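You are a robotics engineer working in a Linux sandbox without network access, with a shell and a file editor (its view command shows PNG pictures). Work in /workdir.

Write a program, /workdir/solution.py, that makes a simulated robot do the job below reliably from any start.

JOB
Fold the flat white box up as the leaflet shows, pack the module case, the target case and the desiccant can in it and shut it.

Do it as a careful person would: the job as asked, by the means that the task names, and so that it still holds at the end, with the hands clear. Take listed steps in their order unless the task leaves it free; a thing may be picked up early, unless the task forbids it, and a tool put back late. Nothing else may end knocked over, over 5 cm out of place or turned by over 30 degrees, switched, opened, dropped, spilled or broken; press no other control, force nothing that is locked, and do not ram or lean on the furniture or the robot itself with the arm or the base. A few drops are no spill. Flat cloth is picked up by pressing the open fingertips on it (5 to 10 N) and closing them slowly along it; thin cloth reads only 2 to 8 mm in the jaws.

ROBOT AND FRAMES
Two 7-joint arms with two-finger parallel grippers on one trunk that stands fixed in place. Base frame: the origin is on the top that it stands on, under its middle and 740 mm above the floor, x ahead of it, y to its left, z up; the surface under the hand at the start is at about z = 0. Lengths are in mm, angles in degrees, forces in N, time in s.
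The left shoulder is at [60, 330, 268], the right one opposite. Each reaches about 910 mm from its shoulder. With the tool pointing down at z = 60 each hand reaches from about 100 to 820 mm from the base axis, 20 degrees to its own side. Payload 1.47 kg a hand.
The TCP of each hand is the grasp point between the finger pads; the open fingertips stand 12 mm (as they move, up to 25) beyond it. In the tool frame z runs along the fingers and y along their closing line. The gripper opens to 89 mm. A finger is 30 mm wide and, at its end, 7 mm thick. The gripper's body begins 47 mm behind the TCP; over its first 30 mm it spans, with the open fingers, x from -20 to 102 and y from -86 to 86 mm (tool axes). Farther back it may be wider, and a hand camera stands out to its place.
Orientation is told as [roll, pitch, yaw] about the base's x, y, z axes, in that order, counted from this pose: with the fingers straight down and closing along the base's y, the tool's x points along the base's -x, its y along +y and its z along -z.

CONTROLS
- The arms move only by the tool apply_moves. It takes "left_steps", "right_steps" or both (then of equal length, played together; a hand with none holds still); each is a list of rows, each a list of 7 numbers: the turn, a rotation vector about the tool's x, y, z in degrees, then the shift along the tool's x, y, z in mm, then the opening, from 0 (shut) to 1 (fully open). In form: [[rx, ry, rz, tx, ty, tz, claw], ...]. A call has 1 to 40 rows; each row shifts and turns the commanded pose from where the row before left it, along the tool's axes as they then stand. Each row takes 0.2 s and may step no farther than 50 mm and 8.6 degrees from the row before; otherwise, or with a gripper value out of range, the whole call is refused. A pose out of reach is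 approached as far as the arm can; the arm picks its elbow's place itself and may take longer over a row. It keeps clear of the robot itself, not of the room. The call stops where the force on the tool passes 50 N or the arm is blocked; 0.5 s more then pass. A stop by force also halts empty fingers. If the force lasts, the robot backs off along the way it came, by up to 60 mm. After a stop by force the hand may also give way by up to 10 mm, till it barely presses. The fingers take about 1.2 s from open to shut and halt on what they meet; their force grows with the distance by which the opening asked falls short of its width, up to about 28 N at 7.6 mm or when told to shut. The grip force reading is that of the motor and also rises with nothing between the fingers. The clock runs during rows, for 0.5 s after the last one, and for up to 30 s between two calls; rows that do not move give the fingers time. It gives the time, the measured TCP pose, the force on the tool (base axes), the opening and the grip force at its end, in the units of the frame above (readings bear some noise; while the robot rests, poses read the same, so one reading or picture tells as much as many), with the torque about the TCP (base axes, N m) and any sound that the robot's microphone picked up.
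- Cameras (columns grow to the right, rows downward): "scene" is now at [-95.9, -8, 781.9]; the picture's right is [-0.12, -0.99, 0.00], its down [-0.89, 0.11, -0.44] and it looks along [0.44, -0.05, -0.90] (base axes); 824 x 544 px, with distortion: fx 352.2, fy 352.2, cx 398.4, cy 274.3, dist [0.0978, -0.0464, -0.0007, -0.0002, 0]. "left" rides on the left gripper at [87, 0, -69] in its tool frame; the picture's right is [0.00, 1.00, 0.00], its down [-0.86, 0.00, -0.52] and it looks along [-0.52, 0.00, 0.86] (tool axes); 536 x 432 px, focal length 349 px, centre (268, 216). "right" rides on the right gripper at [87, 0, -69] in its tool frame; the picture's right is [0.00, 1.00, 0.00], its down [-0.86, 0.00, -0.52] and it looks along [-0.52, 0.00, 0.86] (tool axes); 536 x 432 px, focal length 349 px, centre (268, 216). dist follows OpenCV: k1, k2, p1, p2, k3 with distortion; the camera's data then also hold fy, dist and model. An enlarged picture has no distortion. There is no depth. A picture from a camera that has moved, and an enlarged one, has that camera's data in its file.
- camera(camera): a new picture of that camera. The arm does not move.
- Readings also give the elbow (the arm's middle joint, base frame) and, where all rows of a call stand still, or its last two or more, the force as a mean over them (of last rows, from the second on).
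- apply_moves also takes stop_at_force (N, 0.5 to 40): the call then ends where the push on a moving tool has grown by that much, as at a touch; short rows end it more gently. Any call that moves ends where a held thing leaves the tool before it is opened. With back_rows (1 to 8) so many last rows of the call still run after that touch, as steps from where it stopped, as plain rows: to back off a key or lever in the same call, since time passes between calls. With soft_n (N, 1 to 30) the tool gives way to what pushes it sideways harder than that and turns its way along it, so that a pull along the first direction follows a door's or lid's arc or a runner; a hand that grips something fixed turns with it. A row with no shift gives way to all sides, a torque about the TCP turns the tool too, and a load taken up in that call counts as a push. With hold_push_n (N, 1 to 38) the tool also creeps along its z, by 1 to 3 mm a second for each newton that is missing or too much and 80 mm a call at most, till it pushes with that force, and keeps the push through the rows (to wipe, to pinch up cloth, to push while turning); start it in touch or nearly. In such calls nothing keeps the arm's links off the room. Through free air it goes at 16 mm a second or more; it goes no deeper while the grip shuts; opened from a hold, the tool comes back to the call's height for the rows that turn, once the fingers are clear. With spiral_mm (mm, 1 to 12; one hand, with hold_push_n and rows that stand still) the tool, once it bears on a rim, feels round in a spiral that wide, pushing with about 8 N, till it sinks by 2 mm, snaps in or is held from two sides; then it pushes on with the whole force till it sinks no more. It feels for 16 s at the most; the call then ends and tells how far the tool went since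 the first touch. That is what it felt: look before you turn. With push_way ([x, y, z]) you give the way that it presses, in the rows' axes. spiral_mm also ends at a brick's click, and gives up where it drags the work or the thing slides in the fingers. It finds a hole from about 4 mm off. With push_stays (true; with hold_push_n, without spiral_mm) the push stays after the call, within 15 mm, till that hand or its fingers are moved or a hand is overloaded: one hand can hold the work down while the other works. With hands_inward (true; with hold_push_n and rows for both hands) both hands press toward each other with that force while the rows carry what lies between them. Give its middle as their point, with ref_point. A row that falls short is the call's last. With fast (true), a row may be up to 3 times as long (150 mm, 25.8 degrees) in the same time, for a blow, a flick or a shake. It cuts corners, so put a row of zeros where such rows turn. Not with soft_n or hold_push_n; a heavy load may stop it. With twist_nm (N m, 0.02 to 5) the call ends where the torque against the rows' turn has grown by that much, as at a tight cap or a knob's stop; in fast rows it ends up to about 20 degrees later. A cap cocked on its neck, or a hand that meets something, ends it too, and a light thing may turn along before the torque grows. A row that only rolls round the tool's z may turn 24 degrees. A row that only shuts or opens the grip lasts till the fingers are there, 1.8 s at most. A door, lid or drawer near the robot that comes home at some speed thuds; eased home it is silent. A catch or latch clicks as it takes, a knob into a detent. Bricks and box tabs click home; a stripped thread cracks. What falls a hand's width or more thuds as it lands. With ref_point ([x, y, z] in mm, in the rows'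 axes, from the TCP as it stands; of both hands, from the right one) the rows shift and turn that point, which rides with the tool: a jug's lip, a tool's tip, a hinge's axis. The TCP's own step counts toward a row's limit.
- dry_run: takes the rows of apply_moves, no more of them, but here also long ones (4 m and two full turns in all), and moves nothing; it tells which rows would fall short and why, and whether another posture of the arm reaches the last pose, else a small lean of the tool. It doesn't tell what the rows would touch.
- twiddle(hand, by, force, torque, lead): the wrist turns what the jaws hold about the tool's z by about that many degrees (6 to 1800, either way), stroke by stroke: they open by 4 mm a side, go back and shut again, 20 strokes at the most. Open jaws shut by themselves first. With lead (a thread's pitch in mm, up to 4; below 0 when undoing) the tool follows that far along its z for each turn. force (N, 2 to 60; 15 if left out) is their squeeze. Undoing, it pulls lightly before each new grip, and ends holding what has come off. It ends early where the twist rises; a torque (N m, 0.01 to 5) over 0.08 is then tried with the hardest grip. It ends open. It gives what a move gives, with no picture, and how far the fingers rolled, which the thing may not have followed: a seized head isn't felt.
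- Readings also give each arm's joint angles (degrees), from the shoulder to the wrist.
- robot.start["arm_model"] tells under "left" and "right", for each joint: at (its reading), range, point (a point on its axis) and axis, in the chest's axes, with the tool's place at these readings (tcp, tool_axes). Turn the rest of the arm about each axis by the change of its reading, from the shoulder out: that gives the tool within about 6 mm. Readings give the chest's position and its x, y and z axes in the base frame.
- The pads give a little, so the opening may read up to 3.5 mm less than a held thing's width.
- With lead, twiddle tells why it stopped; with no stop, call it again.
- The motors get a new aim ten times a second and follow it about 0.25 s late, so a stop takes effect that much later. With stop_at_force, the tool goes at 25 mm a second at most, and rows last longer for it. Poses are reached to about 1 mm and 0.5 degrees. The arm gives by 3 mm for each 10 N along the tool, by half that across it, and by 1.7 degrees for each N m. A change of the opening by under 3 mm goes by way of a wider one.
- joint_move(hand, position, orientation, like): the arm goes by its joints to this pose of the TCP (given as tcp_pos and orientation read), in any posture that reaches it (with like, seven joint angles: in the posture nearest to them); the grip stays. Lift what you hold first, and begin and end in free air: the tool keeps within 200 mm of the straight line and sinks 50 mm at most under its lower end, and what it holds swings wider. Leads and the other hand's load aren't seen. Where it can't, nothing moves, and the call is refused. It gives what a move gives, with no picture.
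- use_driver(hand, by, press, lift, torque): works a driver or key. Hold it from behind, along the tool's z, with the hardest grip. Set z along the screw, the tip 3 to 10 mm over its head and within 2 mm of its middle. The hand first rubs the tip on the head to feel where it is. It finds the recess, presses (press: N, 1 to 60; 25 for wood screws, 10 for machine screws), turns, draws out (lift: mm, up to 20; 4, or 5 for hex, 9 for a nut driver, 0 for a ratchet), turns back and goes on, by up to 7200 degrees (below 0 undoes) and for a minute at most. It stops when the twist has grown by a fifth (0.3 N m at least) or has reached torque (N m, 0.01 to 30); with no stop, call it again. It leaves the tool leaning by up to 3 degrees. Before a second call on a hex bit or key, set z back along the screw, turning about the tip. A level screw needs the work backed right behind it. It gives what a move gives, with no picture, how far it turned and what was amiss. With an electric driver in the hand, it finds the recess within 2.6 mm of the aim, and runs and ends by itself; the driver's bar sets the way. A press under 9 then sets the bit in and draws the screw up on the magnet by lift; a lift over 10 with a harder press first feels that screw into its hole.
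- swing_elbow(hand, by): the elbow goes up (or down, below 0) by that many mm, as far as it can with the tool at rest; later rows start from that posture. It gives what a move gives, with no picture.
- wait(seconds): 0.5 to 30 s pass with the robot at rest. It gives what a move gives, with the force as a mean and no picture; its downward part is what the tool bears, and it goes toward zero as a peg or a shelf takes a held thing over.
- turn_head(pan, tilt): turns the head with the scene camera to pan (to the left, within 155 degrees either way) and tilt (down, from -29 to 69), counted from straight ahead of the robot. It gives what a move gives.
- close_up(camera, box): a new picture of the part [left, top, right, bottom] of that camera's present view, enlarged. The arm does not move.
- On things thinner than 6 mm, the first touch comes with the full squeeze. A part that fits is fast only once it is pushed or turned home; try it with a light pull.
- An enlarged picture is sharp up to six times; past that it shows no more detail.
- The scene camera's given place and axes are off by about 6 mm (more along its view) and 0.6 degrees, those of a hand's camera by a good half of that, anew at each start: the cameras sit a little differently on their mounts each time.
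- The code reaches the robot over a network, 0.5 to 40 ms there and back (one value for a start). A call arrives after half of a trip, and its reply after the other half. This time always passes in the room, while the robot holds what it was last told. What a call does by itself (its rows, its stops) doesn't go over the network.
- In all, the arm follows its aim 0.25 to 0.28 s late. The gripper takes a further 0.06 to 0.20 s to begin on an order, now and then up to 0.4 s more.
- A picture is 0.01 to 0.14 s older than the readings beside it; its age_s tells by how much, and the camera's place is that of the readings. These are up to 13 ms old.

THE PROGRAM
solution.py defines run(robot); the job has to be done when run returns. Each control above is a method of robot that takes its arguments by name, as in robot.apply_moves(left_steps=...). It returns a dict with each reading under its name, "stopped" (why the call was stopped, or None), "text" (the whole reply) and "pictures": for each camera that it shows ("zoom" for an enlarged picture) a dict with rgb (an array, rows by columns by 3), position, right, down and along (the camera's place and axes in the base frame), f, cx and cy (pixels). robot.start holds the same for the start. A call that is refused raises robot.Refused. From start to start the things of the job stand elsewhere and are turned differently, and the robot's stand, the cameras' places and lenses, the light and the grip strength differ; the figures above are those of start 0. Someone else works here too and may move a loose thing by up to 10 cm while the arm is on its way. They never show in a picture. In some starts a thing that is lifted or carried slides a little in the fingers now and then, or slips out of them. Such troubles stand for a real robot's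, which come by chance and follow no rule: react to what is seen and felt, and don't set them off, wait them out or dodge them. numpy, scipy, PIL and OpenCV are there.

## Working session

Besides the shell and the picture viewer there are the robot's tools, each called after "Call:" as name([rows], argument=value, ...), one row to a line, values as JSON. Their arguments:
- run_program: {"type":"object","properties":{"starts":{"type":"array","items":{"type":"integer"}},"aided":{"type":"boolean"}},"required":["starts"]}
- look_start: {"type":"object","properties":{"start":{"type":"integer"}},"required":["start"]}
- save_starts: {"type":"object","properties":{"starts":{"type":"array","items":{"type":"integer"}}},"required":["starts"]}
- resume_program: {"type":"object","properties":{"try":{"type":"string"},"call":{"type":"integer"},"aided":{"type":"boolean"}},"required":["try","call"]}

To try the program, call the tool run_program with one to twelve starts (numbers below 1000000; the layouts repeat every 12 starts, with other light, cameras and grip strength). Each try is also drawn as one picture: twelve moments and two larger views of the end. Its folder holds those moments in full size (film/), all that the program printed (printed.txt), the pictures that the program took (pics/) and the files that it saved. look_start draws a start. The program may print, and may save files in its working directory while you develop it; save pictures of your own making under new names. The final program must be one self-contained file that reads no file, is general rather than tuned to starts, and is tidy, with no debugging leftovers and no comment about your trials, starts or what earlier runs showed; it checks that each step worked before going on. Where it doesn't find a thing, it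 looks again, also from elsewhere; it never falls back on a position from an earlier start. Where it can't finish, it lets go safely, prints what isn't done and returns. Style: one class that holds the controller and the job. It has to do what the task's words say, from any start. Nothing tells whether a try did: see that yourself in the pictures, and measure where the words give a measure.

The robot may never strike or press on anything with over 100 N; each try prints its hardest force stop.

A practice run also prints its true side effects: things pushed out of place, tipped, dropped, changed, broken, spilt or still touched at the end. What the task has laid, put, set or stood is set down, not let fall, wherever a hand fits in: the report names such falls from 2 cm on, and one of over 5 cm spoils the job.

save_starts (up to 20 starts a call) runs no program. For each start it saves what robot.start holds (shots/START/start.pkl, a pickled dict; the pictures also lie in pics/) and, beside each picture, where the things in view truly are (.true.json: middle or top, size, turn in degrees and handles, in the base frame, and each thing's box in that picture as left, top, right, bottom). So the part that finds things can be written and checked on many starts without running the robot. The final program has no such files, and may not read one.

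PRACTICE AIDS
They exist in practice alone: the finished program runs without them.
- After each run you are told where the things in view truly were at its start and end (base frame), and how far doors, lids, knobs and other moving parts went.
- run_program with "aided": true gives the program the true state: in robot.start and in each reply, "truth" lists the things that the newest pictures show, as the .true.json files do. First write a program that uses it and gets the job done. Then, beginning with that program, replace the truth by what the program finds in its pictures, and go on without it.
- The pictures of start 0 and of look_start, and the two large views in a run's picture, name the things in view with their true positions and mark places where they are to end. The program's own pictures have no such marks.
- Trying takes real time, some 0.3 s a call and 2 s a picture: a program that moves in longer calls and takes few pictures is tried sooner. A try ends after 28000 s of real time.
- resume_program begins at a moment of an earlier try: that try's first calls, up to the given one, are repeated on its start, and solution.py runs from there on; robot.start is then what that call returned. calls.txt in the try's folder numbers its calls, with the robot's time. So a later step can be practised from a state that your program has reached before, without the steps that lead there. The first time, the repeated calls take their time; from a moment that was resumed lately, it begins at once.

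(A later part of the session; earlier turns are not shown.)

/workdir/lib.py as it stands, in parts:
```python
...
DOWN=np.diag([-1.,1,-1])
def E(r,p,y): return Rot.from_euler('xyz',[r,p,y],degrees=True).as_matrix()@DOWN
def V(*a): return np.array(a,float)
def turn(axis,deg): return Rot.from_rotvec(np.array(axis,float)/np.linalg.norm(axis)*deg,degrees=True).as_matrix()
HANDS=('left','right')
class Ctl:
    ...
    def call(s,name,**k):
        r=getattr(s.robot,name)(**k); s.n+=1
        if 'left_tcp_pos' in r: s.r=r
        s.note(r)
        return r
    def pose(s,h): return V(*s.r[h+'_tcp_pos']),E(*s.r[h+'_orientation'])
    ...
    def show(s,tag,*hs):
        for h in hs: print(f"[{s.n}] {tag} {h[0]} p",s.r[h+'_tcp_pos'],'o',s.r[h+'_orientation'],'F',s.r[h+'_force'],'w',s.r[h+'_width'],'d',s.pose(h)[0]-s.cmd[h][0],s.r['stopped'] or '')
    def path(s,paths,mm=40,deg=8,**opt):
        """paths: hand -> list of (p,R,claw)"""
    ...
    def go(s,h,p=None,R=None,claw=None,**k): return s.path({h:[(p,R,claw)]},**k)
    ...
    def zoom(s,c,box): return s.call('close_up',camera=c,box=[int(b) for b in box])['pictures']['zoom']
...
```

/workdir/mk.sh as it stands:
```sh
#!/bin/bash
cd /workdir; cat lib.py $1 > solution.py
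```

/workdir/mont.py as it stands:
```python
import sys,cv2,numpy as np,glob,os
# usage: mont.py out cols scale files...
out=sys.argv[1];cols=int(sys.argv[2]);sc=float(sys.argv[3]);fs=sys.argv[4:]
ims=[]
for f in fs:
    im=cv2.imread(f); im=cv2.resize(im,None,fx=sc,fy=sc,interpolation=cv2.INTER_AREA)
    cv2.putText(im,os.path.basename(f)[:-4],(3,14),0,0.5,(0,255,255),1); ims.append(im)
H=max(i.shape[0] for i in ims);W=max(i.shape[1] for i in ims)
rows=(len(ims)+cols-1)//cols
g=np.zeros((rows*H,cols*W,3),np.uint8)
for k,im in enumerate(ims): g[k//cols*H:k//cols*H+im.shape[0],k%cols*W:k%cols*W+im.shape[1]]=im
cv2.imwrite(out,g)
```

View /workdir/pics/m.png

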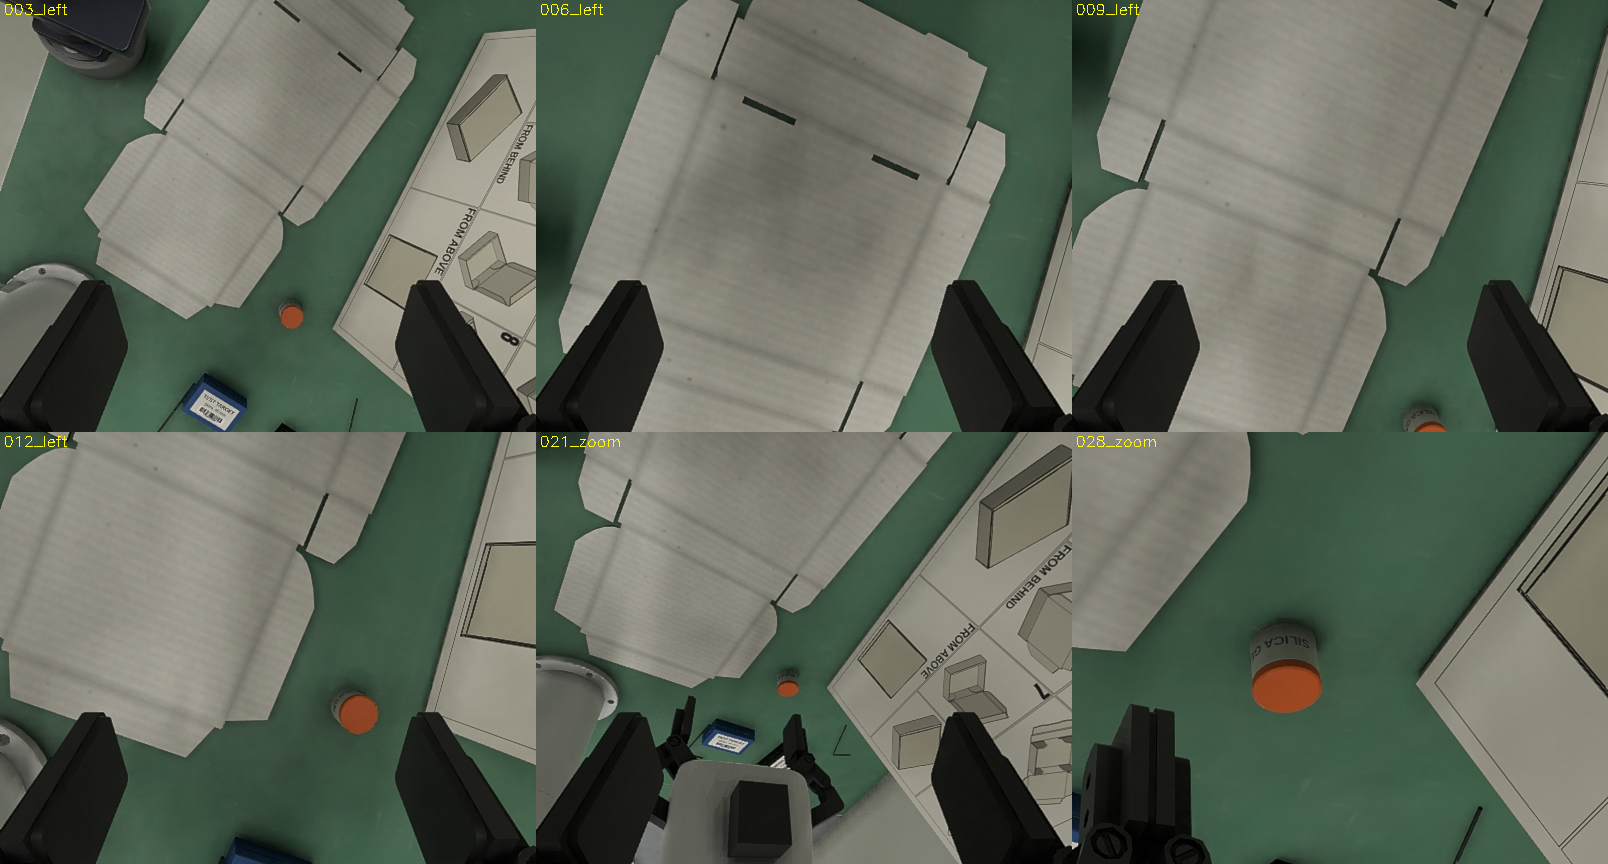

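```bash
cd /workdir; cat > rect.py <<'EOF'
import cv2,json,numpy as np
def load(f):
    c=json.load(open(f+'.json')); c={k:(np.array(v) if isinstance(v,list) else v) for k,v in c.items()}; c['rgb']=cv2.imread(f+'.png')[:,:,::-1]; return c
def proj(c,P):
    d=P-c['position']; z=d@c['along']
    return np.stack([c['cx']+c['f']*(d@c['right'])/z,c['cy']+c['f']*(d@c['down'])/z],-1)
def rect(c,o,yaw,ur,vr,s,z=3):
    u,v=np.meshgrid(np.arange(ur[0],ur[1],1/s),np.arange(vr[0],vr[1],1/s),indexing='ij')
    a=np.radians(yaw)
    P=np.stack([o[0]+u*np.cos(a)-v*np.sin(a),o[1]+u*np.sin(a)+v*np.cos(a),0*u+z],-1)
    q=proj(c,P).astype(np.float32)-0.5
    return cv2.remap(np.ascontiguousarray(c['rgb'][:,:,::-1]),q[...,0],q[...,1],cv2.INTER_CUBIC)
def grid(im,ur,vr,s,step=10):
    im=im.copy();g=im.copy()
    for u in range(ur[0],ur[1],step):
        cv2.line(g,(0,int((u-ur[0])*s)),(9999,int((u-ur[0])*s)),(255,0,0),1); cv2.putText(im,str(u),(0,int((u-ur[0])*s)),0,.4,(0,255,255));cv2.putText(g,str(u),(0,int((u-ur[0])*s)),0,.4,(0,255,255))
    for v in range(vr[0],vr[1],step):
        cv2.line(g,(int((v-vr[0])*s),0),(int((v-vr[0])*s),9999),(255,0,0),1)
        for i in (im,g): cv2.putText(i,str(v),(int((v-vr[0])*s),10),0,.35,(0,255,255))
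    return cv2.addWeighted(im,.7,g,.3,0)
if __name__=='__main__':
    d='runs/003_start7/pics/'
    ur=(-140,140)
    a=grid(rect(load(d+'007_zoom'),(215,29),167.3,ur,(-180,0),3.5),ur,(-180,0),3.5)
    b=grid(rect(load(d+'009_left'),(215,29),167.3,ur,(0,160),3.5),ur,(0,160),3.5)
    c=grid(rect(load(d+'012_left'),(215,29),167.3,ur,(160,320),3.5),ur,(160,320),3.5)
    cv2.imwrite('pics/m.png',np.hstack([a,b,c]))
EOF
python3 rect.py
python3 - <<'EOF'
import json,numpy as np,collections
A=collections.defaultdict(list)
for s in range(20):
    T={}
    for c in ['scene','left','right']:
        for t in json.load(open(f'/workdir/shots/{s}/pics/000_{c}.true.json'))['things']: T[t['name']]=t
    B=T['flat white box'];a=np.radians(B['yaw']);R=np.array([[np.cos(a),np.sin(a)],[-np.sin(a),np.cos(a)]])
    for n,t in T.items():
        if 'pivot' in t: A[n[15:]].append(np.r_[R@(np.array(t['pivot'][:2])-B['centre'][:2]),R@(np.array(t['centre'][:2])-B['centre'][:2])])
for n,v in sorted(A.items()): print(n,len(v),np.mean(v,0).round(1))
EOF
```

```text
back wall 10 [ -0.3  81.5  -0.2 101.1]
front wall 16 [ 1.000e-01 -8.180e+01  1.000e-01 -1.013e+02]
inner wall 12 [   0.  -127.5    0.  -146.8]
left back ear 8 [-106.9   78.2 -106.   100.3]
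left front ear 13 [-106.8  -78.2 -106.  -102.5]
left lid wing 8 [-82.5 197.1 -96.9 199.7]
left side 9 [ -86.7   -0.4 -105.9   -0.3]
lid 7 [ -0.6 120.6  -0.6 197.4]
lid flap 6 [1.000e-01 2.734e+02 0.000e+00 2.888e+02]
right back ear 8 [106.9  77.9 106.  100.4]
right front ear 10 [ 106.7  -78.5  105.9 -102.5]
right lid wing 1 [ 81.6 197.2  96.2 199.5]
right side 10 [ 8.660e+01 -1.000e-01  1.064e+02 -3.000e-01]
wall top 15 [   0.2 -120.9    0.2 -124.1]
```

View /workdir/pics/m.png

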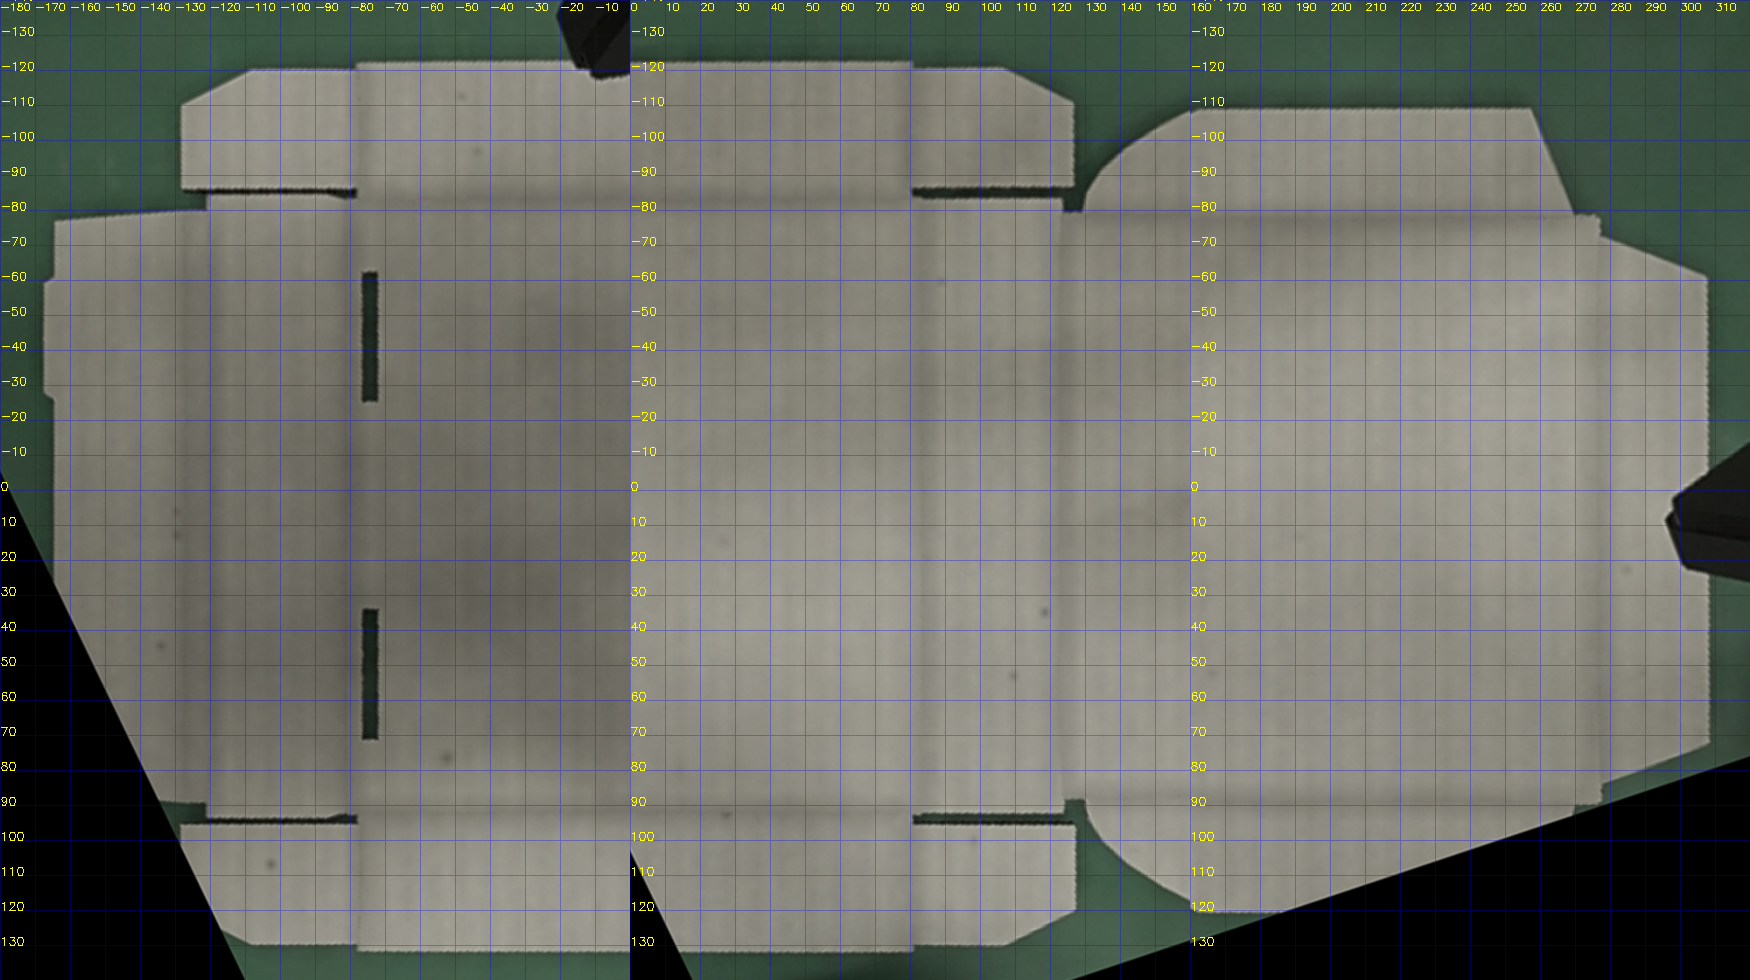

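```bash
cd /workdir
cat > kin.py <<'EOF'
class Arm:
    def __init__(s,model,chest):
        s.at=V(*model['at']); s.lim=np.array(model['range'],float)
        s.pt=np.array(model['point'])+chest; s.ax=np.array(model['axis']); s.ax/=np.linalg.norm(s.ax,axis=1)[:,None]
        s.tcp=V(*model['tcp'])+chest; s.R=Rot.from_matrix(np.array(model['tool_axes']).T).as_matrix()
    def fk(s,q):
        R=np.eye(3);t=np.zeros(3);P=[];A=[]
        M=Rot.from_rotvec(s.ax*(q-s.at)[:,None],degrees=True).as_matrix()
        for i in range(7):
            P.append(R@s.pt[i]+t);A.append(R@s.ax[i])
            t=t+R@(s.pt[i]-M[i]@s.pt[i]);R=R@M[i]
        return R@s.tcp+t,R@s.R,np.array(P),np.array(A)
    def ik(s,p,R,j3=0):
        """posture with the elbow upright"""
        sg=np.sign(s.ax[0,2]); w=p-247*R[:,2]-s.pt[0]
        az=np.degrees(np.arctan2(w[1],w[0]))
        q=V(sg*az-j3,-10,j3,120,0,70,0)
        x=s.fk(q)[1]; q[6]=np.degrees(np.arctan2(R[:,0]@x[:,1],R[:,0]@x[:,0]))*sg
        for i in range(60):
            a,B,P,A=s.fk(q); e=np.r_[p-a,300*Rot.from_matrix(R@B.T).as_rotvec()]
            if np.abs(e).max()<.05: break
            J=np.vstack([np.cross(A,a-P).T,300*A.T]); J[:,2]=0
            d=np.degrees(J.T@np.linalg.solve(J@J.T+100*np.eye(6),e)); q=q+d*min(1,20/np.abs(d).max())
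        q[6]=(q[6]+180)%360-180
        return q,np.abs(e).max()<1 and bool(np.all(q>s.lim[:,0]) and np.all(q<s.lim[:,1]))
EOF
cat kin.py >> lib.py
cat >> lib.py <<'EOF'
def _jump(s,h,p,R,j3=0):
    if not hasattr(s,'arm'): s.arm={k:Arm(ARM[k],V(0,0,268)) for k in HANDS}
    q,ok=s.arm[h].ik(p,R,j3)
    if not ok: print('IK?',h,p,q)
    r=s.call('joint_move',hand=h,position=[float(x) for x in p],orientation=[float(x) for x in Rot.from_matrix(R@DOWN).as_euler('xyz',degrees=True)],like=[float(x) for x in q])
    s.cmd[h]=s.pose(h) if r['stopped'] else (p,R)
    return r
Ctl.jump=_jump
EOF
python3 - <<'EOF'
import pickle
d=pickle.load(open('/workdir/shots/0/start.pkl','rb'))
open('/workdir/lib.py','a').write('ARM='+repr(d['arm_model'])+'\n')
EOF
python3 - <<'EOF'
import sys; sys.path.insert(0,'/workdir')
from lib import *
L,Rr=[Arm(ARM[k],V(0,0,268)) for k in HANDS]
print(L.fk(V(-63.8, 46.1, 143.3, 139.0, -36.4, 74.1, -153.0))[0],Rr.fk(V(-23.2, -74.6, 58.6, 158.1, 55.5, 86.3, 175.6))[0])
for y in (-150,0,100,150,200):
  for tilt in (0,20,40,60):
    R=turn([1,0,0],-tilt)@E(0,0,180)
    print(y,tilt,R[:,2],L.ik(V(215,y,30),R))
EOF
```

```text
[219.1  18.8 290.2] [ 250.3 -150.6  149.4]
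-150 0 [ 0.  0. -1.] (array([ 72.1,  24.4,   0. , 120.7,   0. ,  34.9,  72.1]), True)
-150 20 [ 0.  -0.3 -0.9] (array([ 75.3,  20.4,   0. , 134.6,  41.5,   7.5,  35. ]), True)
-150 40 [ 0.  -0.6 -0.8] (array([ 73. ,  21. ,   0. , 130.3, 132.3,  14.7, -56.4]), True)
-150 60 [ 0.  -0.9 -0.5] (array([ 65.1,  21.7,   0. , 140.7, 148.5,  44.4, -79.5]), True)
0 0 [ 0.  0. -1.] (array([ 64.8,   4.5,   0. , 150.9,   0. ,  24.6,  64.8]), True)
0 20 [ 0.  -0.3 -0.9] (array([ 72.4,   3.4,   0. , 156.1,  77.3,   6.1,  -3.8]), True)
0 40 [ 0.  -0.6 -0.8] (array([ 61.1,   2.6,   0. , 157.3, 130.3,  24.1, -65.9]), True)
0 60 [ 0.  -0.9 -0.5] (array([ 46.3,   8.6,   0. , 164.6, 133.2,  55.2, -84.3]), True)
100 0 [ 0.  0. -1.] (array([ 56. ,  -9.8,   0. , 167.9,   0. ,  21.9,  56. ]), True)
100 20 [ 0.  -0.3 -0.9] (array([ 63.6, -10.9,   0. , 171.4,  80.4,   8.9, -15.4]), True)
100 40 [ 0.  -0.6 -0.8] (array([ 45.4, -11. ,   0. , 173.2, 114.1,  29.6, -64.3]), True)
100 60 [ 0.  -0.9 -0.5] (array([ 19.7,   3. ,   0. , 174.4, 108.3,  59.2, -87.2]), True)
150 0 [ 0.  0. -1.] (array([ 49.2, -18.4,   0. , 175.6,   0. ,  22.8,  49.2]), True)
150 20 [ 0.  -0.3 -0.9] (array([ 54. , -21.1,   0. , 180.2,  69.3,  12.4, -13.1]), True)
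150 40 [ 0.  -0.6 -0.8] (array([ 31.4, -18.4,   0. , 180.1,  98. ,  33.6, -61.1]), True)
150 60 [ 0.  -0.9 -0.5] (array([  1.6,   2.1,   0. , 176. ,  90.5,  60. , -87.8]), True)
200 0 [ 0.  0. -1.] (array([ 40. , -28.5,   0. , 182.5,   0. ,  26. ,  39.9]), False)
200 20 [ 0.  -0.3 -0.9] (array([ 35.9, -34.3,   0. , 188.1,  49.8,  21.3, -10.2]), False)
200 40 [ 0.  -0.6 -0.8] (array([ 10.4, -23.9,   0. , 184.1,  76.7,  40.5, -59.2]), False)
200 60 [ 0.  -0.9 -0.5] (array([-16.8,   2.8,   0. , 174.8,  71.9,  60.7, -87.4]), True)
```

```bash
cd /workdir; cat > e2.py <<'EOF'
def run(robot):
    c=Ctl(robot)
    c.go('left',V(300,-60,300)); 
    c.jump('left',V(220,0,200),E(0,0,270)); c.show('a','left'); print(c.r['left_joint angles'])
    # right camera looks horizontally along +y
    c.jump('right',V(300,-230,300),E(0,0,90)); c.show('a','right'); print(c.r['right_joint angles'])
    c.jump('right',V(220,-110,200),E(0,-59,90)); c.show('a','right'); print(c.r['right_joint angles'])
    for cl in (1,0.5,0):
        c.go('left',claw=cl); c.zoom('right',[0,0,536,432]); c.zoom('right',[148,130,388,320])
    c.go('left',R=E(0,0,180)); c.zoom('right',[0,0,536,432]); c.zoom('right',[148,130,388,320])
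    c.jump('right',V(350,-330,300),E(0,0,90))
    out=[]
    for cl in (0,1):
      c.go('left',V(215,-30,80),E(0,0,180),cl)
      for ax,a in [(0,0),(0,10),(0,25),(0,45),(0,-15),(1,10),(1,25),(1,45),(1,-25)] if cl==0 else [(0,0),(0,10),(0,25),(1,25)]:
        R=E(0,0,270 if ax==0 and a else 180)@turn(np.eye(3)[ax],a)
        L=24.5 if cl==0 else 12; w=7 if cl==0 else 51
        low=min((R@V(x,y,L))[2] for x in(-15,15) for y in(-w,w))
        p=V(215,-30,0)-L*R[:,2]; p[2]=-low+3
        c.go('left',p+V(0,0,30),R);c.go('left',p+V(0,0,3),R)
        c.go('left',p-V(0,0,10),mm=1,stop_at_force=3)
        c.go('left',c.cmd['left'][0]-V(0,0,.3))
        q,Q=c.pose('left'); print(cl,ax,a,'n',Q[2].round(4).tolist(),'z',q[2],c.r['left_force'],c.r['left_width'],c.r['left_joint angles'])
        c.go('left',p+V(0,0,40));c.go('left',p+V(0,0,40))
    for cl in (0,.15,.3,.45,.6,.7,.8,.9,1):
        c.go('left',V(365,0,40),E(0,0,180),cl)
        c.go('left',V(365,0,28),E(0,0,180),cl)
        c.go('left',V(365,0,5),mm=1,stop_at_force=3)
        c.go('left',c.cmd['left'][0]-V(0,0,.3)); print(cl,c.r['left_width'],c.r['left_tcp_pos'][2],c.r['left_force'])
        c.go('left',V(365,0,40))
EOF
./mk.sh e2.py
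```

```text
(no output)
```

Call:
run_program(starts=[7])

```text
start 7: the program crashed; ended at 10 s after 4 calls; force stops 0; side effects: none; picture: runs/004_start7/film.png
truly, at the start (base frame, mm): flat white box middle [215.0, 29.0, 2.0], turned 167.0 degrees; module case middle [398.0, -433.0, 10.0], turned 74.0 degrees; flat white box inside top [214.0, 27.0, 3.0], turned 167.0 degrees; target case middle [289.0, -375.0, 11.0], turned -14.0 degrees; desiccant can middle [332.0, -224.0, 14.0], turned -134.0 degrees; leaflet middle [504.0, -22.0, 133.0], turned -93.0 degrees; flat white box left back ear middle [296.0, -92.0, 2.0], turned to 0.0 degrees (shut 90.0, open 0.0); flat white box left side middle [318.0, 6.0, 2.0], turned to 0.0 degrees (shut 90.0, open 0.0); flat white box left lid wing middle [266.0, -187.0, 2.0], turned to 0.0 degrees (shut 90.0, open 0.0); flat white box left front ear middle [340.0, 106.0, 2.0], turned to 0.0 degrees (shut 90.0, open 0.0); hex key middle [499.0, -352.0, 1.0], turned -78.0 degrees; flat white box back wall middle [193.0, -70.0, 2.0], turned to -0.0 degrees (shut 90.0, open 0.0); hex key middle [259.0, -412.0, 2.0], turned -104.0 degrees; flat white box lid middle [172.0, -164.0, 2.0], turned to 0.0 degrees (shut 90.0, open 0.0); flat white box front wall middle [237.0, 128.0, 2.0], turned to -0.0 degrees (shut 90.0, open 0.0); flat white box wall top middle [242.0, 150.0, 2.0], turned to 0.0 degrees (shut 90.0, open 0.0)
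truly, at the end (base frame, mm): flat white box middle [215.0, 29.0, 2.0], turned 167.0 degrees; module case middle [398.0, -433.0, 10.0], turned 74.0 degrees; flat white box inside top [214.0, 27.0, 3.0], turned 167.0 degrees; target case middle [289.0, -375.0, 11.0], turned -14.0 degrees; desiccant can middle [332.0, -224.0, 14.0], turned -134.0 degrees; flat white box back wall middle [193.0, -70.0, 2.0], turned to -0.0 degrees (shut 90.0, open 0.0); flat white box left side middle [318.0, 6.0, 2.0], turned to 0.0 degrees (shut 90.0, open 0.0); flat white box left back ear middle [296.0, -92.0, 2.0], turned to 0.0 degrees (shut 90.0, open 0.0); flat white box right side middle [111.0, 52.0, 2.0], turned to 0.0 degrees (shut 90.0, open 0.0); flat white box front wall middle [237.0, 128.0, 2.0], turned to -0.0 degrees (shut 90.0, open 0.0); flat white box right back ear middle [90.0, -46.0, 2.0], turned to 0.0 degrees (shut 90.0, open 0.0); flat white box wall top middle [242.0, 150.0, 2.0], turned to 0.0 degrees (shut 90.0, open 0.0); flat white box left front ear middle [340.0, 106.0, 2.0], turned to 0.0 degrees (shut 90.0, open 0.0); flat white box lid middle [172.0, -164.0, 2.0], turned to 0.0 degrees (shut 90.0, open 0.0); flat white box inner wall middle [247.0, 172.0, 2.0], turned to 0.0 degrees (shut 90.0, open 0.0); flat white box right front ear middle [134.0, 152.0, 2.0], turned to 0.0 degrees (shut 90.0, open 0.0)
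truly, parts that move: flat white box left back ear turns from 90 (shut) to 0 (open) degrees: 0 at the start, 0 to 0 on the way, 0 at the end; flat white box left side turns from 90 (shut) to 0 (open) degrees: 0 at the start, 0 to 0 on the way, 0 at the end; flat white box left lid wing turns from 90 (shut) to 0 (open) degrees: 0 at the start, 0 to 0 on the way, 0 at the end; flat white box left front ear turns from 90 (shut) to 0 (open) degrees: 0 at the start, 0 to 0 on the way, 0 at the end; flat white box back wall turns from 90 (shut) to 0 (open) degrees: -0 at the start, -0 to -0 on the way, -0 at the end; flat white box lid turns from 90 (shut) to 0 (open) degrees: 0 at the start, 0 to 0 on the way, 0 at the end; flat white box front wall turns from 90 (shut) to 0 (open) degrees: -0 at the start, -0 to -0 on the way, -0 at the end; flat white box wall top turns from 90 (shut) to 0 (open) degrees: 0 at the start, 0 to 0 on the way, 0 at the end
[2] a l p [220.4, 0.4, 200.3] o [0.0, -0.1, -89.8] F [0.8, -0.5, -0.1] w 88.7 d [0.4 0.4 0.3] 
[60.8, -18.2, 3.1, 140.1, 1.2, 58.0, 153.3]
[3] a r p [299.9, -229.9, 299.7] o [0.0, 0.2, 90.1] F [0.1, -0.1, -1.2] w 88.9 d [-0.1  0.1 -0.3] 
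[24.3, -44.0, -1.1, 141.6, -0.9, 82.4, 113.5]
IK? right [ 220. -110.  200.] [ 12.9 -68.1   0.  184.   65.5  66.6  72.9]
Traceback (most recent call last):
  File "solution.py", line 101, in run
    c.jump('right',V(220,-110,200),E(0,-59,90)); c.show('a','right'); print(c.r['right_joint angles'])
    ~~~~~~^^^^^^^^^^^^^^^^^^^^^^^^^^^^^^^^^^^^^
  File "solution.py", line 90, in _jump
    r=s.call('joint_move',hand=h,position=[float(x) for x in p],orientation=[float(x) for x in Rot.from_matrix(R@DOWN).as_euler('xyz',degrees=True)],like=[float(x) for x in q])
  File "solution.py", line 20, in call
    r=getattr(s.robot,name)(**k); s.n+=1
Refused: it found no way there; nothing moved
```

```bash
cd /workdir; d=$(ls -d runs/* | tail -1); cut -c1-260 $d/printed.txt | head -12; python3 mont.py pics/m.png 4 .9 $d/pics/*zoom.png
```

```text
[2] a l p [220.4, 0.4, 200.3] o [0.0, -0.1, -89.8] F [0.8, -0.5, -0.1] w 88.7 d [0.4 0.4 0.3] 
[60.8, -18.2, 3.1, 140.1, 1.2, 58.0, 153.3]
[3] a r p [299.9, -229.9, 299.7] o [0.0, 0.2, 90.1] F [0.1, -0.1, -1.2] w 88.9 d [-0.1  0.1 -0.3] 
[24.3, -44.0, -1.1, 141.6, -0.9, 82.4, 113.5]
IK? right [ 220. -110.  200.] [ 12.9 -68.1   0.  184.   65.5  66.6  72.9]
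Traceback (most recent call last):
  File "solution.py", line 101, in run
    c.jump('right',V(220,-110,200),E(0,-59,90)); c.show('a','right'); print(c.r['right_joint angles'])[ WARN:0@0.011] global loadsave.cpp:275 findDecoder imread_('runs/004_start7/pics/*zoom.png'): can't open/read file: check file path/integrity
Traceback (most recent call last):
  File "/workdir/mont.py", line 6, in <module>
    im=cv2.imread(f); im=cv2.resize(im,None,fx=sc,fy=sc,interpolation=cv2.INTER_AREA)
                         ~~~~~~~~~~^^^^^^^^^^^^^^^^^^^^^^^^^^^^^^^^^^^^^^^^^^^^^^^^^^
cv2.error: OpenCV(4.12.0) /io/opencv/modules/imgproc/src/resize.cpp:4208: error: (-215:Assertion failed) !ssize.empty() in function 'resize'
```

View /workdir/pics/m.png

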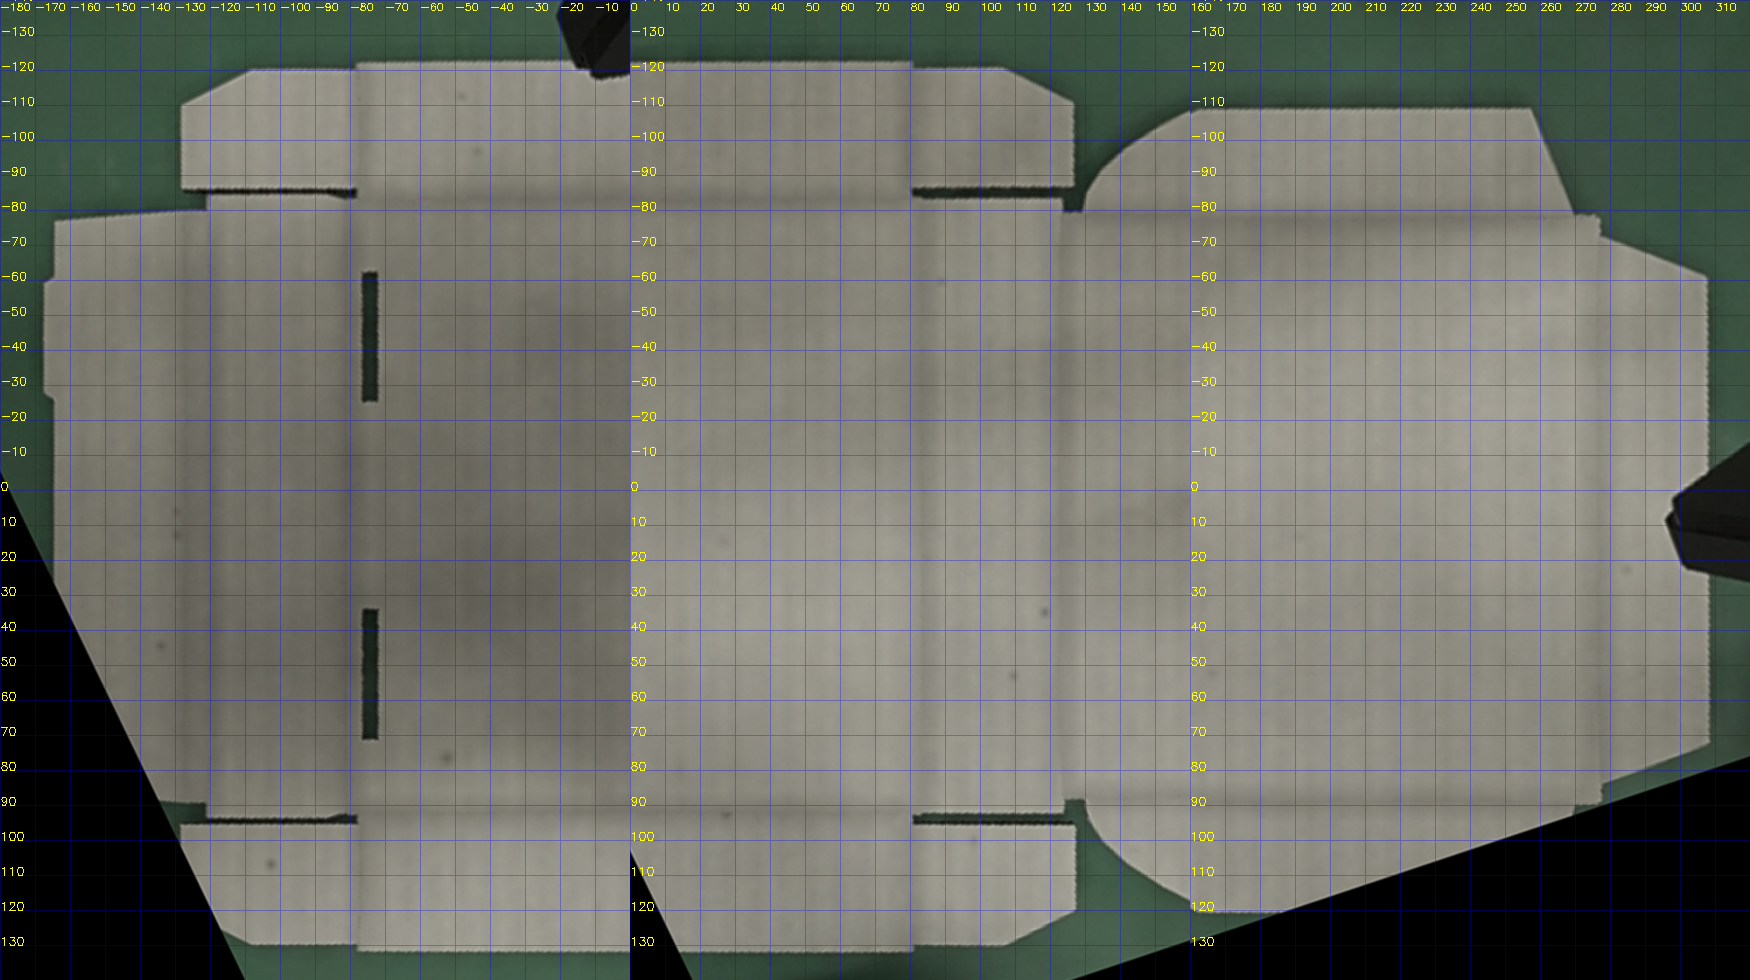

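```bash
cd /workdir; sed -i 's/^out=sys.argv\[1\];/os.path.exists(sys.argv[1]) and os.remove(sys.argv[1])\nout=sys.argv[1];/' mont.py
python3 - <<'EOF'
s=open('/workdir/e2.py').read()
s=s.replace("c.jump('left',V(220,0,200),E(0,0,270))","c.jump('left',V(250,-53,102),E(0,-40,270))")
s=s.replace("V(220,-110,200),E(0,-59,90)","V(250,-130,230),E(0,-25,90)")
s=s.replace("c.go('left',R=E(0,0,180)); c.zoom","c.go('left',R=E(0,-40,270)@turn([0,0,1],90)); c.zoom")
s=s.replace("[148,130,388,320]","[168,120,368,280]").replace("c.zoom('right',[0,0,536,432]); c.zoom('right',[168,120,368,280])\n    c.go","c.zoom('right',[168,120,368,280])\n    c.zoom('right',[0,0,536,432]);c.go")
s=s.replace("    out=[]\n","    c.jump('left',V(215,-30,100),E(0,0,180))\n")
open('/workdir/e2.py','w').write(s)
EOF
./mk.sh e2.py
```

```text
(no output)
```

Call:
run_program(starts=[7], aided=true)

```text
start 7: the program ran to its end; ended at 165 s after 141 calls; force stops 0; side effects: none; picture: runs/005_start7/film.png
truly, at the start (base frame, mm): flat white box middle [215.0, 29.0, 2.0], turned 167.0 degrees; module case middle [398.0, -433.0, 10.0], turned 74.0 degrees; flat white box inside top [214.0, 27.0, 3.0], turned 167.0 degrees; target case middle [289.0, -375.0, 11.0], turned -14.0 degrees; desiccant can middle [332.0, -224.0, 14.0], turned -134.0 degrees; leaflet middle [504.0, -22.0, 133.0], turned -93.0 degrees; flat white box left back ear middle [296.0, -92.0, 2.0], turned to 0.0 degrees (shut 90.0, open 0.0); flat white box left side middle [318.0, 6.0, 2.0], turned to 0.0 degrees (shut 90.0, open 0.0); flat white box left lid wing middle [266.0, -187.0, 2.0], turned to 0.0 degrees (shut 90.0, open 0.0); flat white box left front ear middle [340.0, 106.0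, 2.0], turned to 0.0 degrees (shut 90.0, open 0.0); hex key middle [499.0, -352.0, 1.0], turned -78.0 degrees; flat white box back wall middle [193.0, -70.0, 2.0], turned to -0.0 degrees (shut 90.0, open 0.0); hex key middle [259.0, -412.0, 2.0], turned -104.0 degrees; flat white box lid middle [172.0, -164.0, 2.0], turned to 0.0 degrees (shut 90.0, open 0.0); flat white box front wall middle [237.0, 128.0, 2.0], turned to -0.0 degrees (shut 90.0, open 0.0); flat white box wall top middle [242.0, 150.0, 2.0], turned to 0.0 degrees (shut 90.0, open 0.0)
truly, at the end (base frame, mm): flat white box middle [215.0, 29.0, 2.0], turned 167.0 degrees; module case middle [398.0, -433.0, 10.0], turned 74.0 degrees; flat white box inside top [214.0, 27.0, 3.0], turned 167.0 degrees; target case middle [289.0, -375.0, 11.0], turned -14.0 degrees; desiccant can middle [332.0, -224.0, 14.0], turned -134.0 degrees; flat white box left side middle [318.0, 6.0, 2.0], turned to 0.0 degrees (shut 90.0, open 0.0); flat white box left front ear middle [340.0, 106.0, 2.0], turned to -0.0 degrees (shut 90.0, open 0.0); flat white box left back ear middle [296.0, -92.0, 2.0], turned to 0.0 degrees (shut 90.0, open 0.0); leaflet middle [508.0, -22.0, 133.0], turned -93.0 degrees; flat white box front wall middle [237.0, 128.0, 2.0], turned to 0.0 degrees (shut 90.0, open 0.0); flat white box back wall middle [193.0, -70.0, 2.0], turned to 0.0 degrees (shut 90.0, open 0.0); flat white box wall top middle [242.0, 150.0, 2.0], turned to -0.0 degrees (shut 90.0, open 0.0); flat white box inner wall middle [247.0, 172.0, 2.0], turned to -0.0 degrees (shut 90.0, open 0.0); flat white box left lid wing middle [266.0, -187.0, 2.0], turned to 0.0 degrees (shut 90.0, open 0.0); flat white box lid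 middle [172.0, -164.0, 2.0], turned to -0.0 degrees (shut 90.0, open 0.0); flat white box right side middle [111.0, 52.0, 2.0], turned to 0.0 degrees (shut 90.0, open 0.0)
truly, parts that move: flat white box left back ear turns from 90 (shut) to 0 (open) degrees: 0 at the start, 0 to 0 on the way, 0 at the end; flat white box left side turns from 90 (shut) to 0 (open) degrees: 0 at the start, 0 to 0 on the way, 0 at the end; flat white box left lid wing turns from 90 (shut) to 0 (open) degrees: 0 at the start, 0 to 0 on the way, 0 at the end; flat white box left front ear turns from 90 (shut) to 0 (open) degrees: 0 at the start, 0 to 0 on the way, -0 at the end; flat white box back wall turns from 90 (shut) to 0 (open) degrees: -0 at the start, -0 to -0 on the way, 0 at the end; flat white box lid turns from 90 (shut) to 0 (open) degrees: 0 at the start, 0 to 0 on the way, -0 at the end; flat white box front wall turns from 90 (shut) to 0 (open) degrees: -0 at the start, -0 to -0 on the way, 0 at the end; flat white box wall top turns from 90 (shut) to 0 (open) degrees: 0 at the start, 0 to 0 on the way, -0 at the end
[2] a l p [250.4, -52.5, 101.7] o [0.2, -40.3, -89.9] F [0.8, -0.5, -0.1] w 88.7 d [ 0.4  0.5 -0.3] 
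[64.3, -3.4, -0.7, 150.4, 104.2, 17.0, 54.5]
[3] a r p [299.5, -229.5, 299.8] o [0.0, -0.1, 90.2] F [-0.2, -0.4, -0.2] w 88.9 d [-0.5  0.5 -0.2] 
[24.3, -44.1, -1.2, 141.7, -0.7, 82.4, 113.3]
[4] a r p [249.6, -130.3, 229.8] o [0.0, -24.8, 90.0] F [-0.3, 0.3, 0.0] w 88.9 d [-0.4 -0.3 -0.2] 
[30.4, -55.2, 0.5, 163.8, 25.0, 60.6, 110.4]
0 0 0 n [-0.0035, 0.0, -1.0] z 27.5 [-1.1, 0.9, 0.4] 0.1 [57.4, 9.2, 8.8, 145.2, -2.9, 25.9, 68.6]
0 0 10 n [0.0, -0.1702, -0.9854] z 27.8 [0.0, -0.1, 1.8] 0.1 [56.3, 11.4, 6.6, 140.7, 13.8, 33.2, 141.1]
0 0 25 n [-0.0017, -0.4258, -0.9048] z 26.8 [0.1, 0.6, 1.1] 0.1 [50.1, 17.8, 6.0, 131.5, 25.7, 48.3, 125.9]
0 0 45 n [0.0, -0.7034, -0.7108] z 23.8 [0.4, -0.3, -0.4] 0.1 [42.7, 30.4, 5.5, 117.4, 31.2, 68.6, 116.8]
0 0 -15 n [0.0, 0.2588, -0.9659] z 27.5 [-0.4, -0.4, 1.7] 0.1 [152.1, 31.7, -70.4, 147.8, 38.7, 24.0, 139.0]
0 1 10 n [0.1719, -0.0034, -0.9851] z 29.4 [-0.5, 0.5, 0.6] 0.1 [134.0, 16.2, -59.6, 148.1, 11.7, 21.7, 64.8]
0 1 25 n [0.421, 0.0016, -0.907] z 31.3 [0.4, 0.5, 1.3] 0.1 [151.7, 24.7, -70.3, 151.4, -5.5, 17.0, 89.3]
0 1 45 n [0.7083, 0.0025, -0.7059] z 46.7 [-0.1, -0.8, -0.7] 0.1 [136.7, 15.7, -48.6, 146.0, -59.8, 39.5, 141.9]
0 1 -25 n [-0.4226, 0.0, -0.9063] z 47.1 [-0.3, 0.6, 0.3] 0.1 [109.5, 26.3, -56.1, 129.0, 47.5, 63.6, 20.9]
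1 0 0 n [0.0035, 0.0, -1.0] z 30.0 [-0.2, 0.0, -0.1] 88.5 [124.1, 15.6, -54.3, 144.2, 26.4, 29.0, 47.4]
1 0 10 n [-0.0035, -0.1719, -0.9851] z 39.0 [-1.0, 0.4, -0.2] 88.5 [127.1, 21.8, -63.3, 138.5, 42.8, 44.5, 120.3]
1 0 25 n [-0.0035, -0.4194, -0.9078] z 51.3 [-0.2, -0.7, 0.6] 88.5 [112.3, 25.6, -58.3, 129.9, 47.6, 63.5, 111.3]
1 1 25 n [0.4226, -0.0016, -0.9063] z 36.3 [0.5, 1.0, 0.1] 88.5 [144.9, 18.0, -67.7, 150.2, -24.4, 19.4, 101.6]
0 0.0 30.7 [0.0, -0.2, 1.7]
0.15 14.4 28.3 [-1.8, -0.2, 2.6]
0.3 26.8 28.4 [-2.0, -0.2, 1.9]
0.45 40.2 27.7 [-2.0, 0.3, 2.7]
0.6 52.5 28.1 [-1.2, -0.5, 1.0]
0.7 62.1 28.6 [-1.1, 0.4, 1.3]
0.8 70.5 27.8 [-0.8, 0.5, 1.6]
0.9 79.8 27.1 [-1.2, -0.1, 0.3]
1 88.6 25.3 [-1.0, 0.3, 1.4]
```

```bash
cd /workdir; d=$(ls -d runs/* | tail -1); cut -c1-260 $d/printed.txt | head -8; python3 mont.py pics/m.png 3 1 $d/pics/*zoom.png
```

```text
[2] a l p [250.4, -52.5, 101.7] o [0.2, -40.3, -89.9] F [0.8, -0.5, -0.1] w 88.7 d [ 0.4  0.5 -0.3] 
[64.3, -3.4, -0.7, 150.4, 104.2, 17.0, 54.5]
[3] a r p [299.5, -229.5, 299.8] o [0.0, -0.1, 90.2] F [-0.2, -0.4, -0.2] w 88.9 d [-0.5  0.5 -0.2] 
[24.3, -44.1, -1.2, 141.7, -0.7, 82.4, 113.3]
[4] a r p [249.6, -130.3, 229.8] o [0.0, -24.8, 90.0] F [-0.3, 0.3, 0.0] w 88.9 d [-0.4 -0.3 -0.2] 
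[30.4, -55.2, 0.5, 163.8, 25.0, 60.6, 110.4]
0 0 0 n [-0.0035, 0.0, -1.0] z 27.5 [-1.1, 0.9, 0.4] 0.1 [57.4, 9.2, 8.8, 145.2, -2.9, 25.9, 68.6]
0 0 10 n [0.0, -0.1702, -0.9854] z 27.8 [0.0, -0.1, 1.8] 0.1 [56.3, 11.4, 6.6, 140.7, 13.8, 33.2, 141.1]
```

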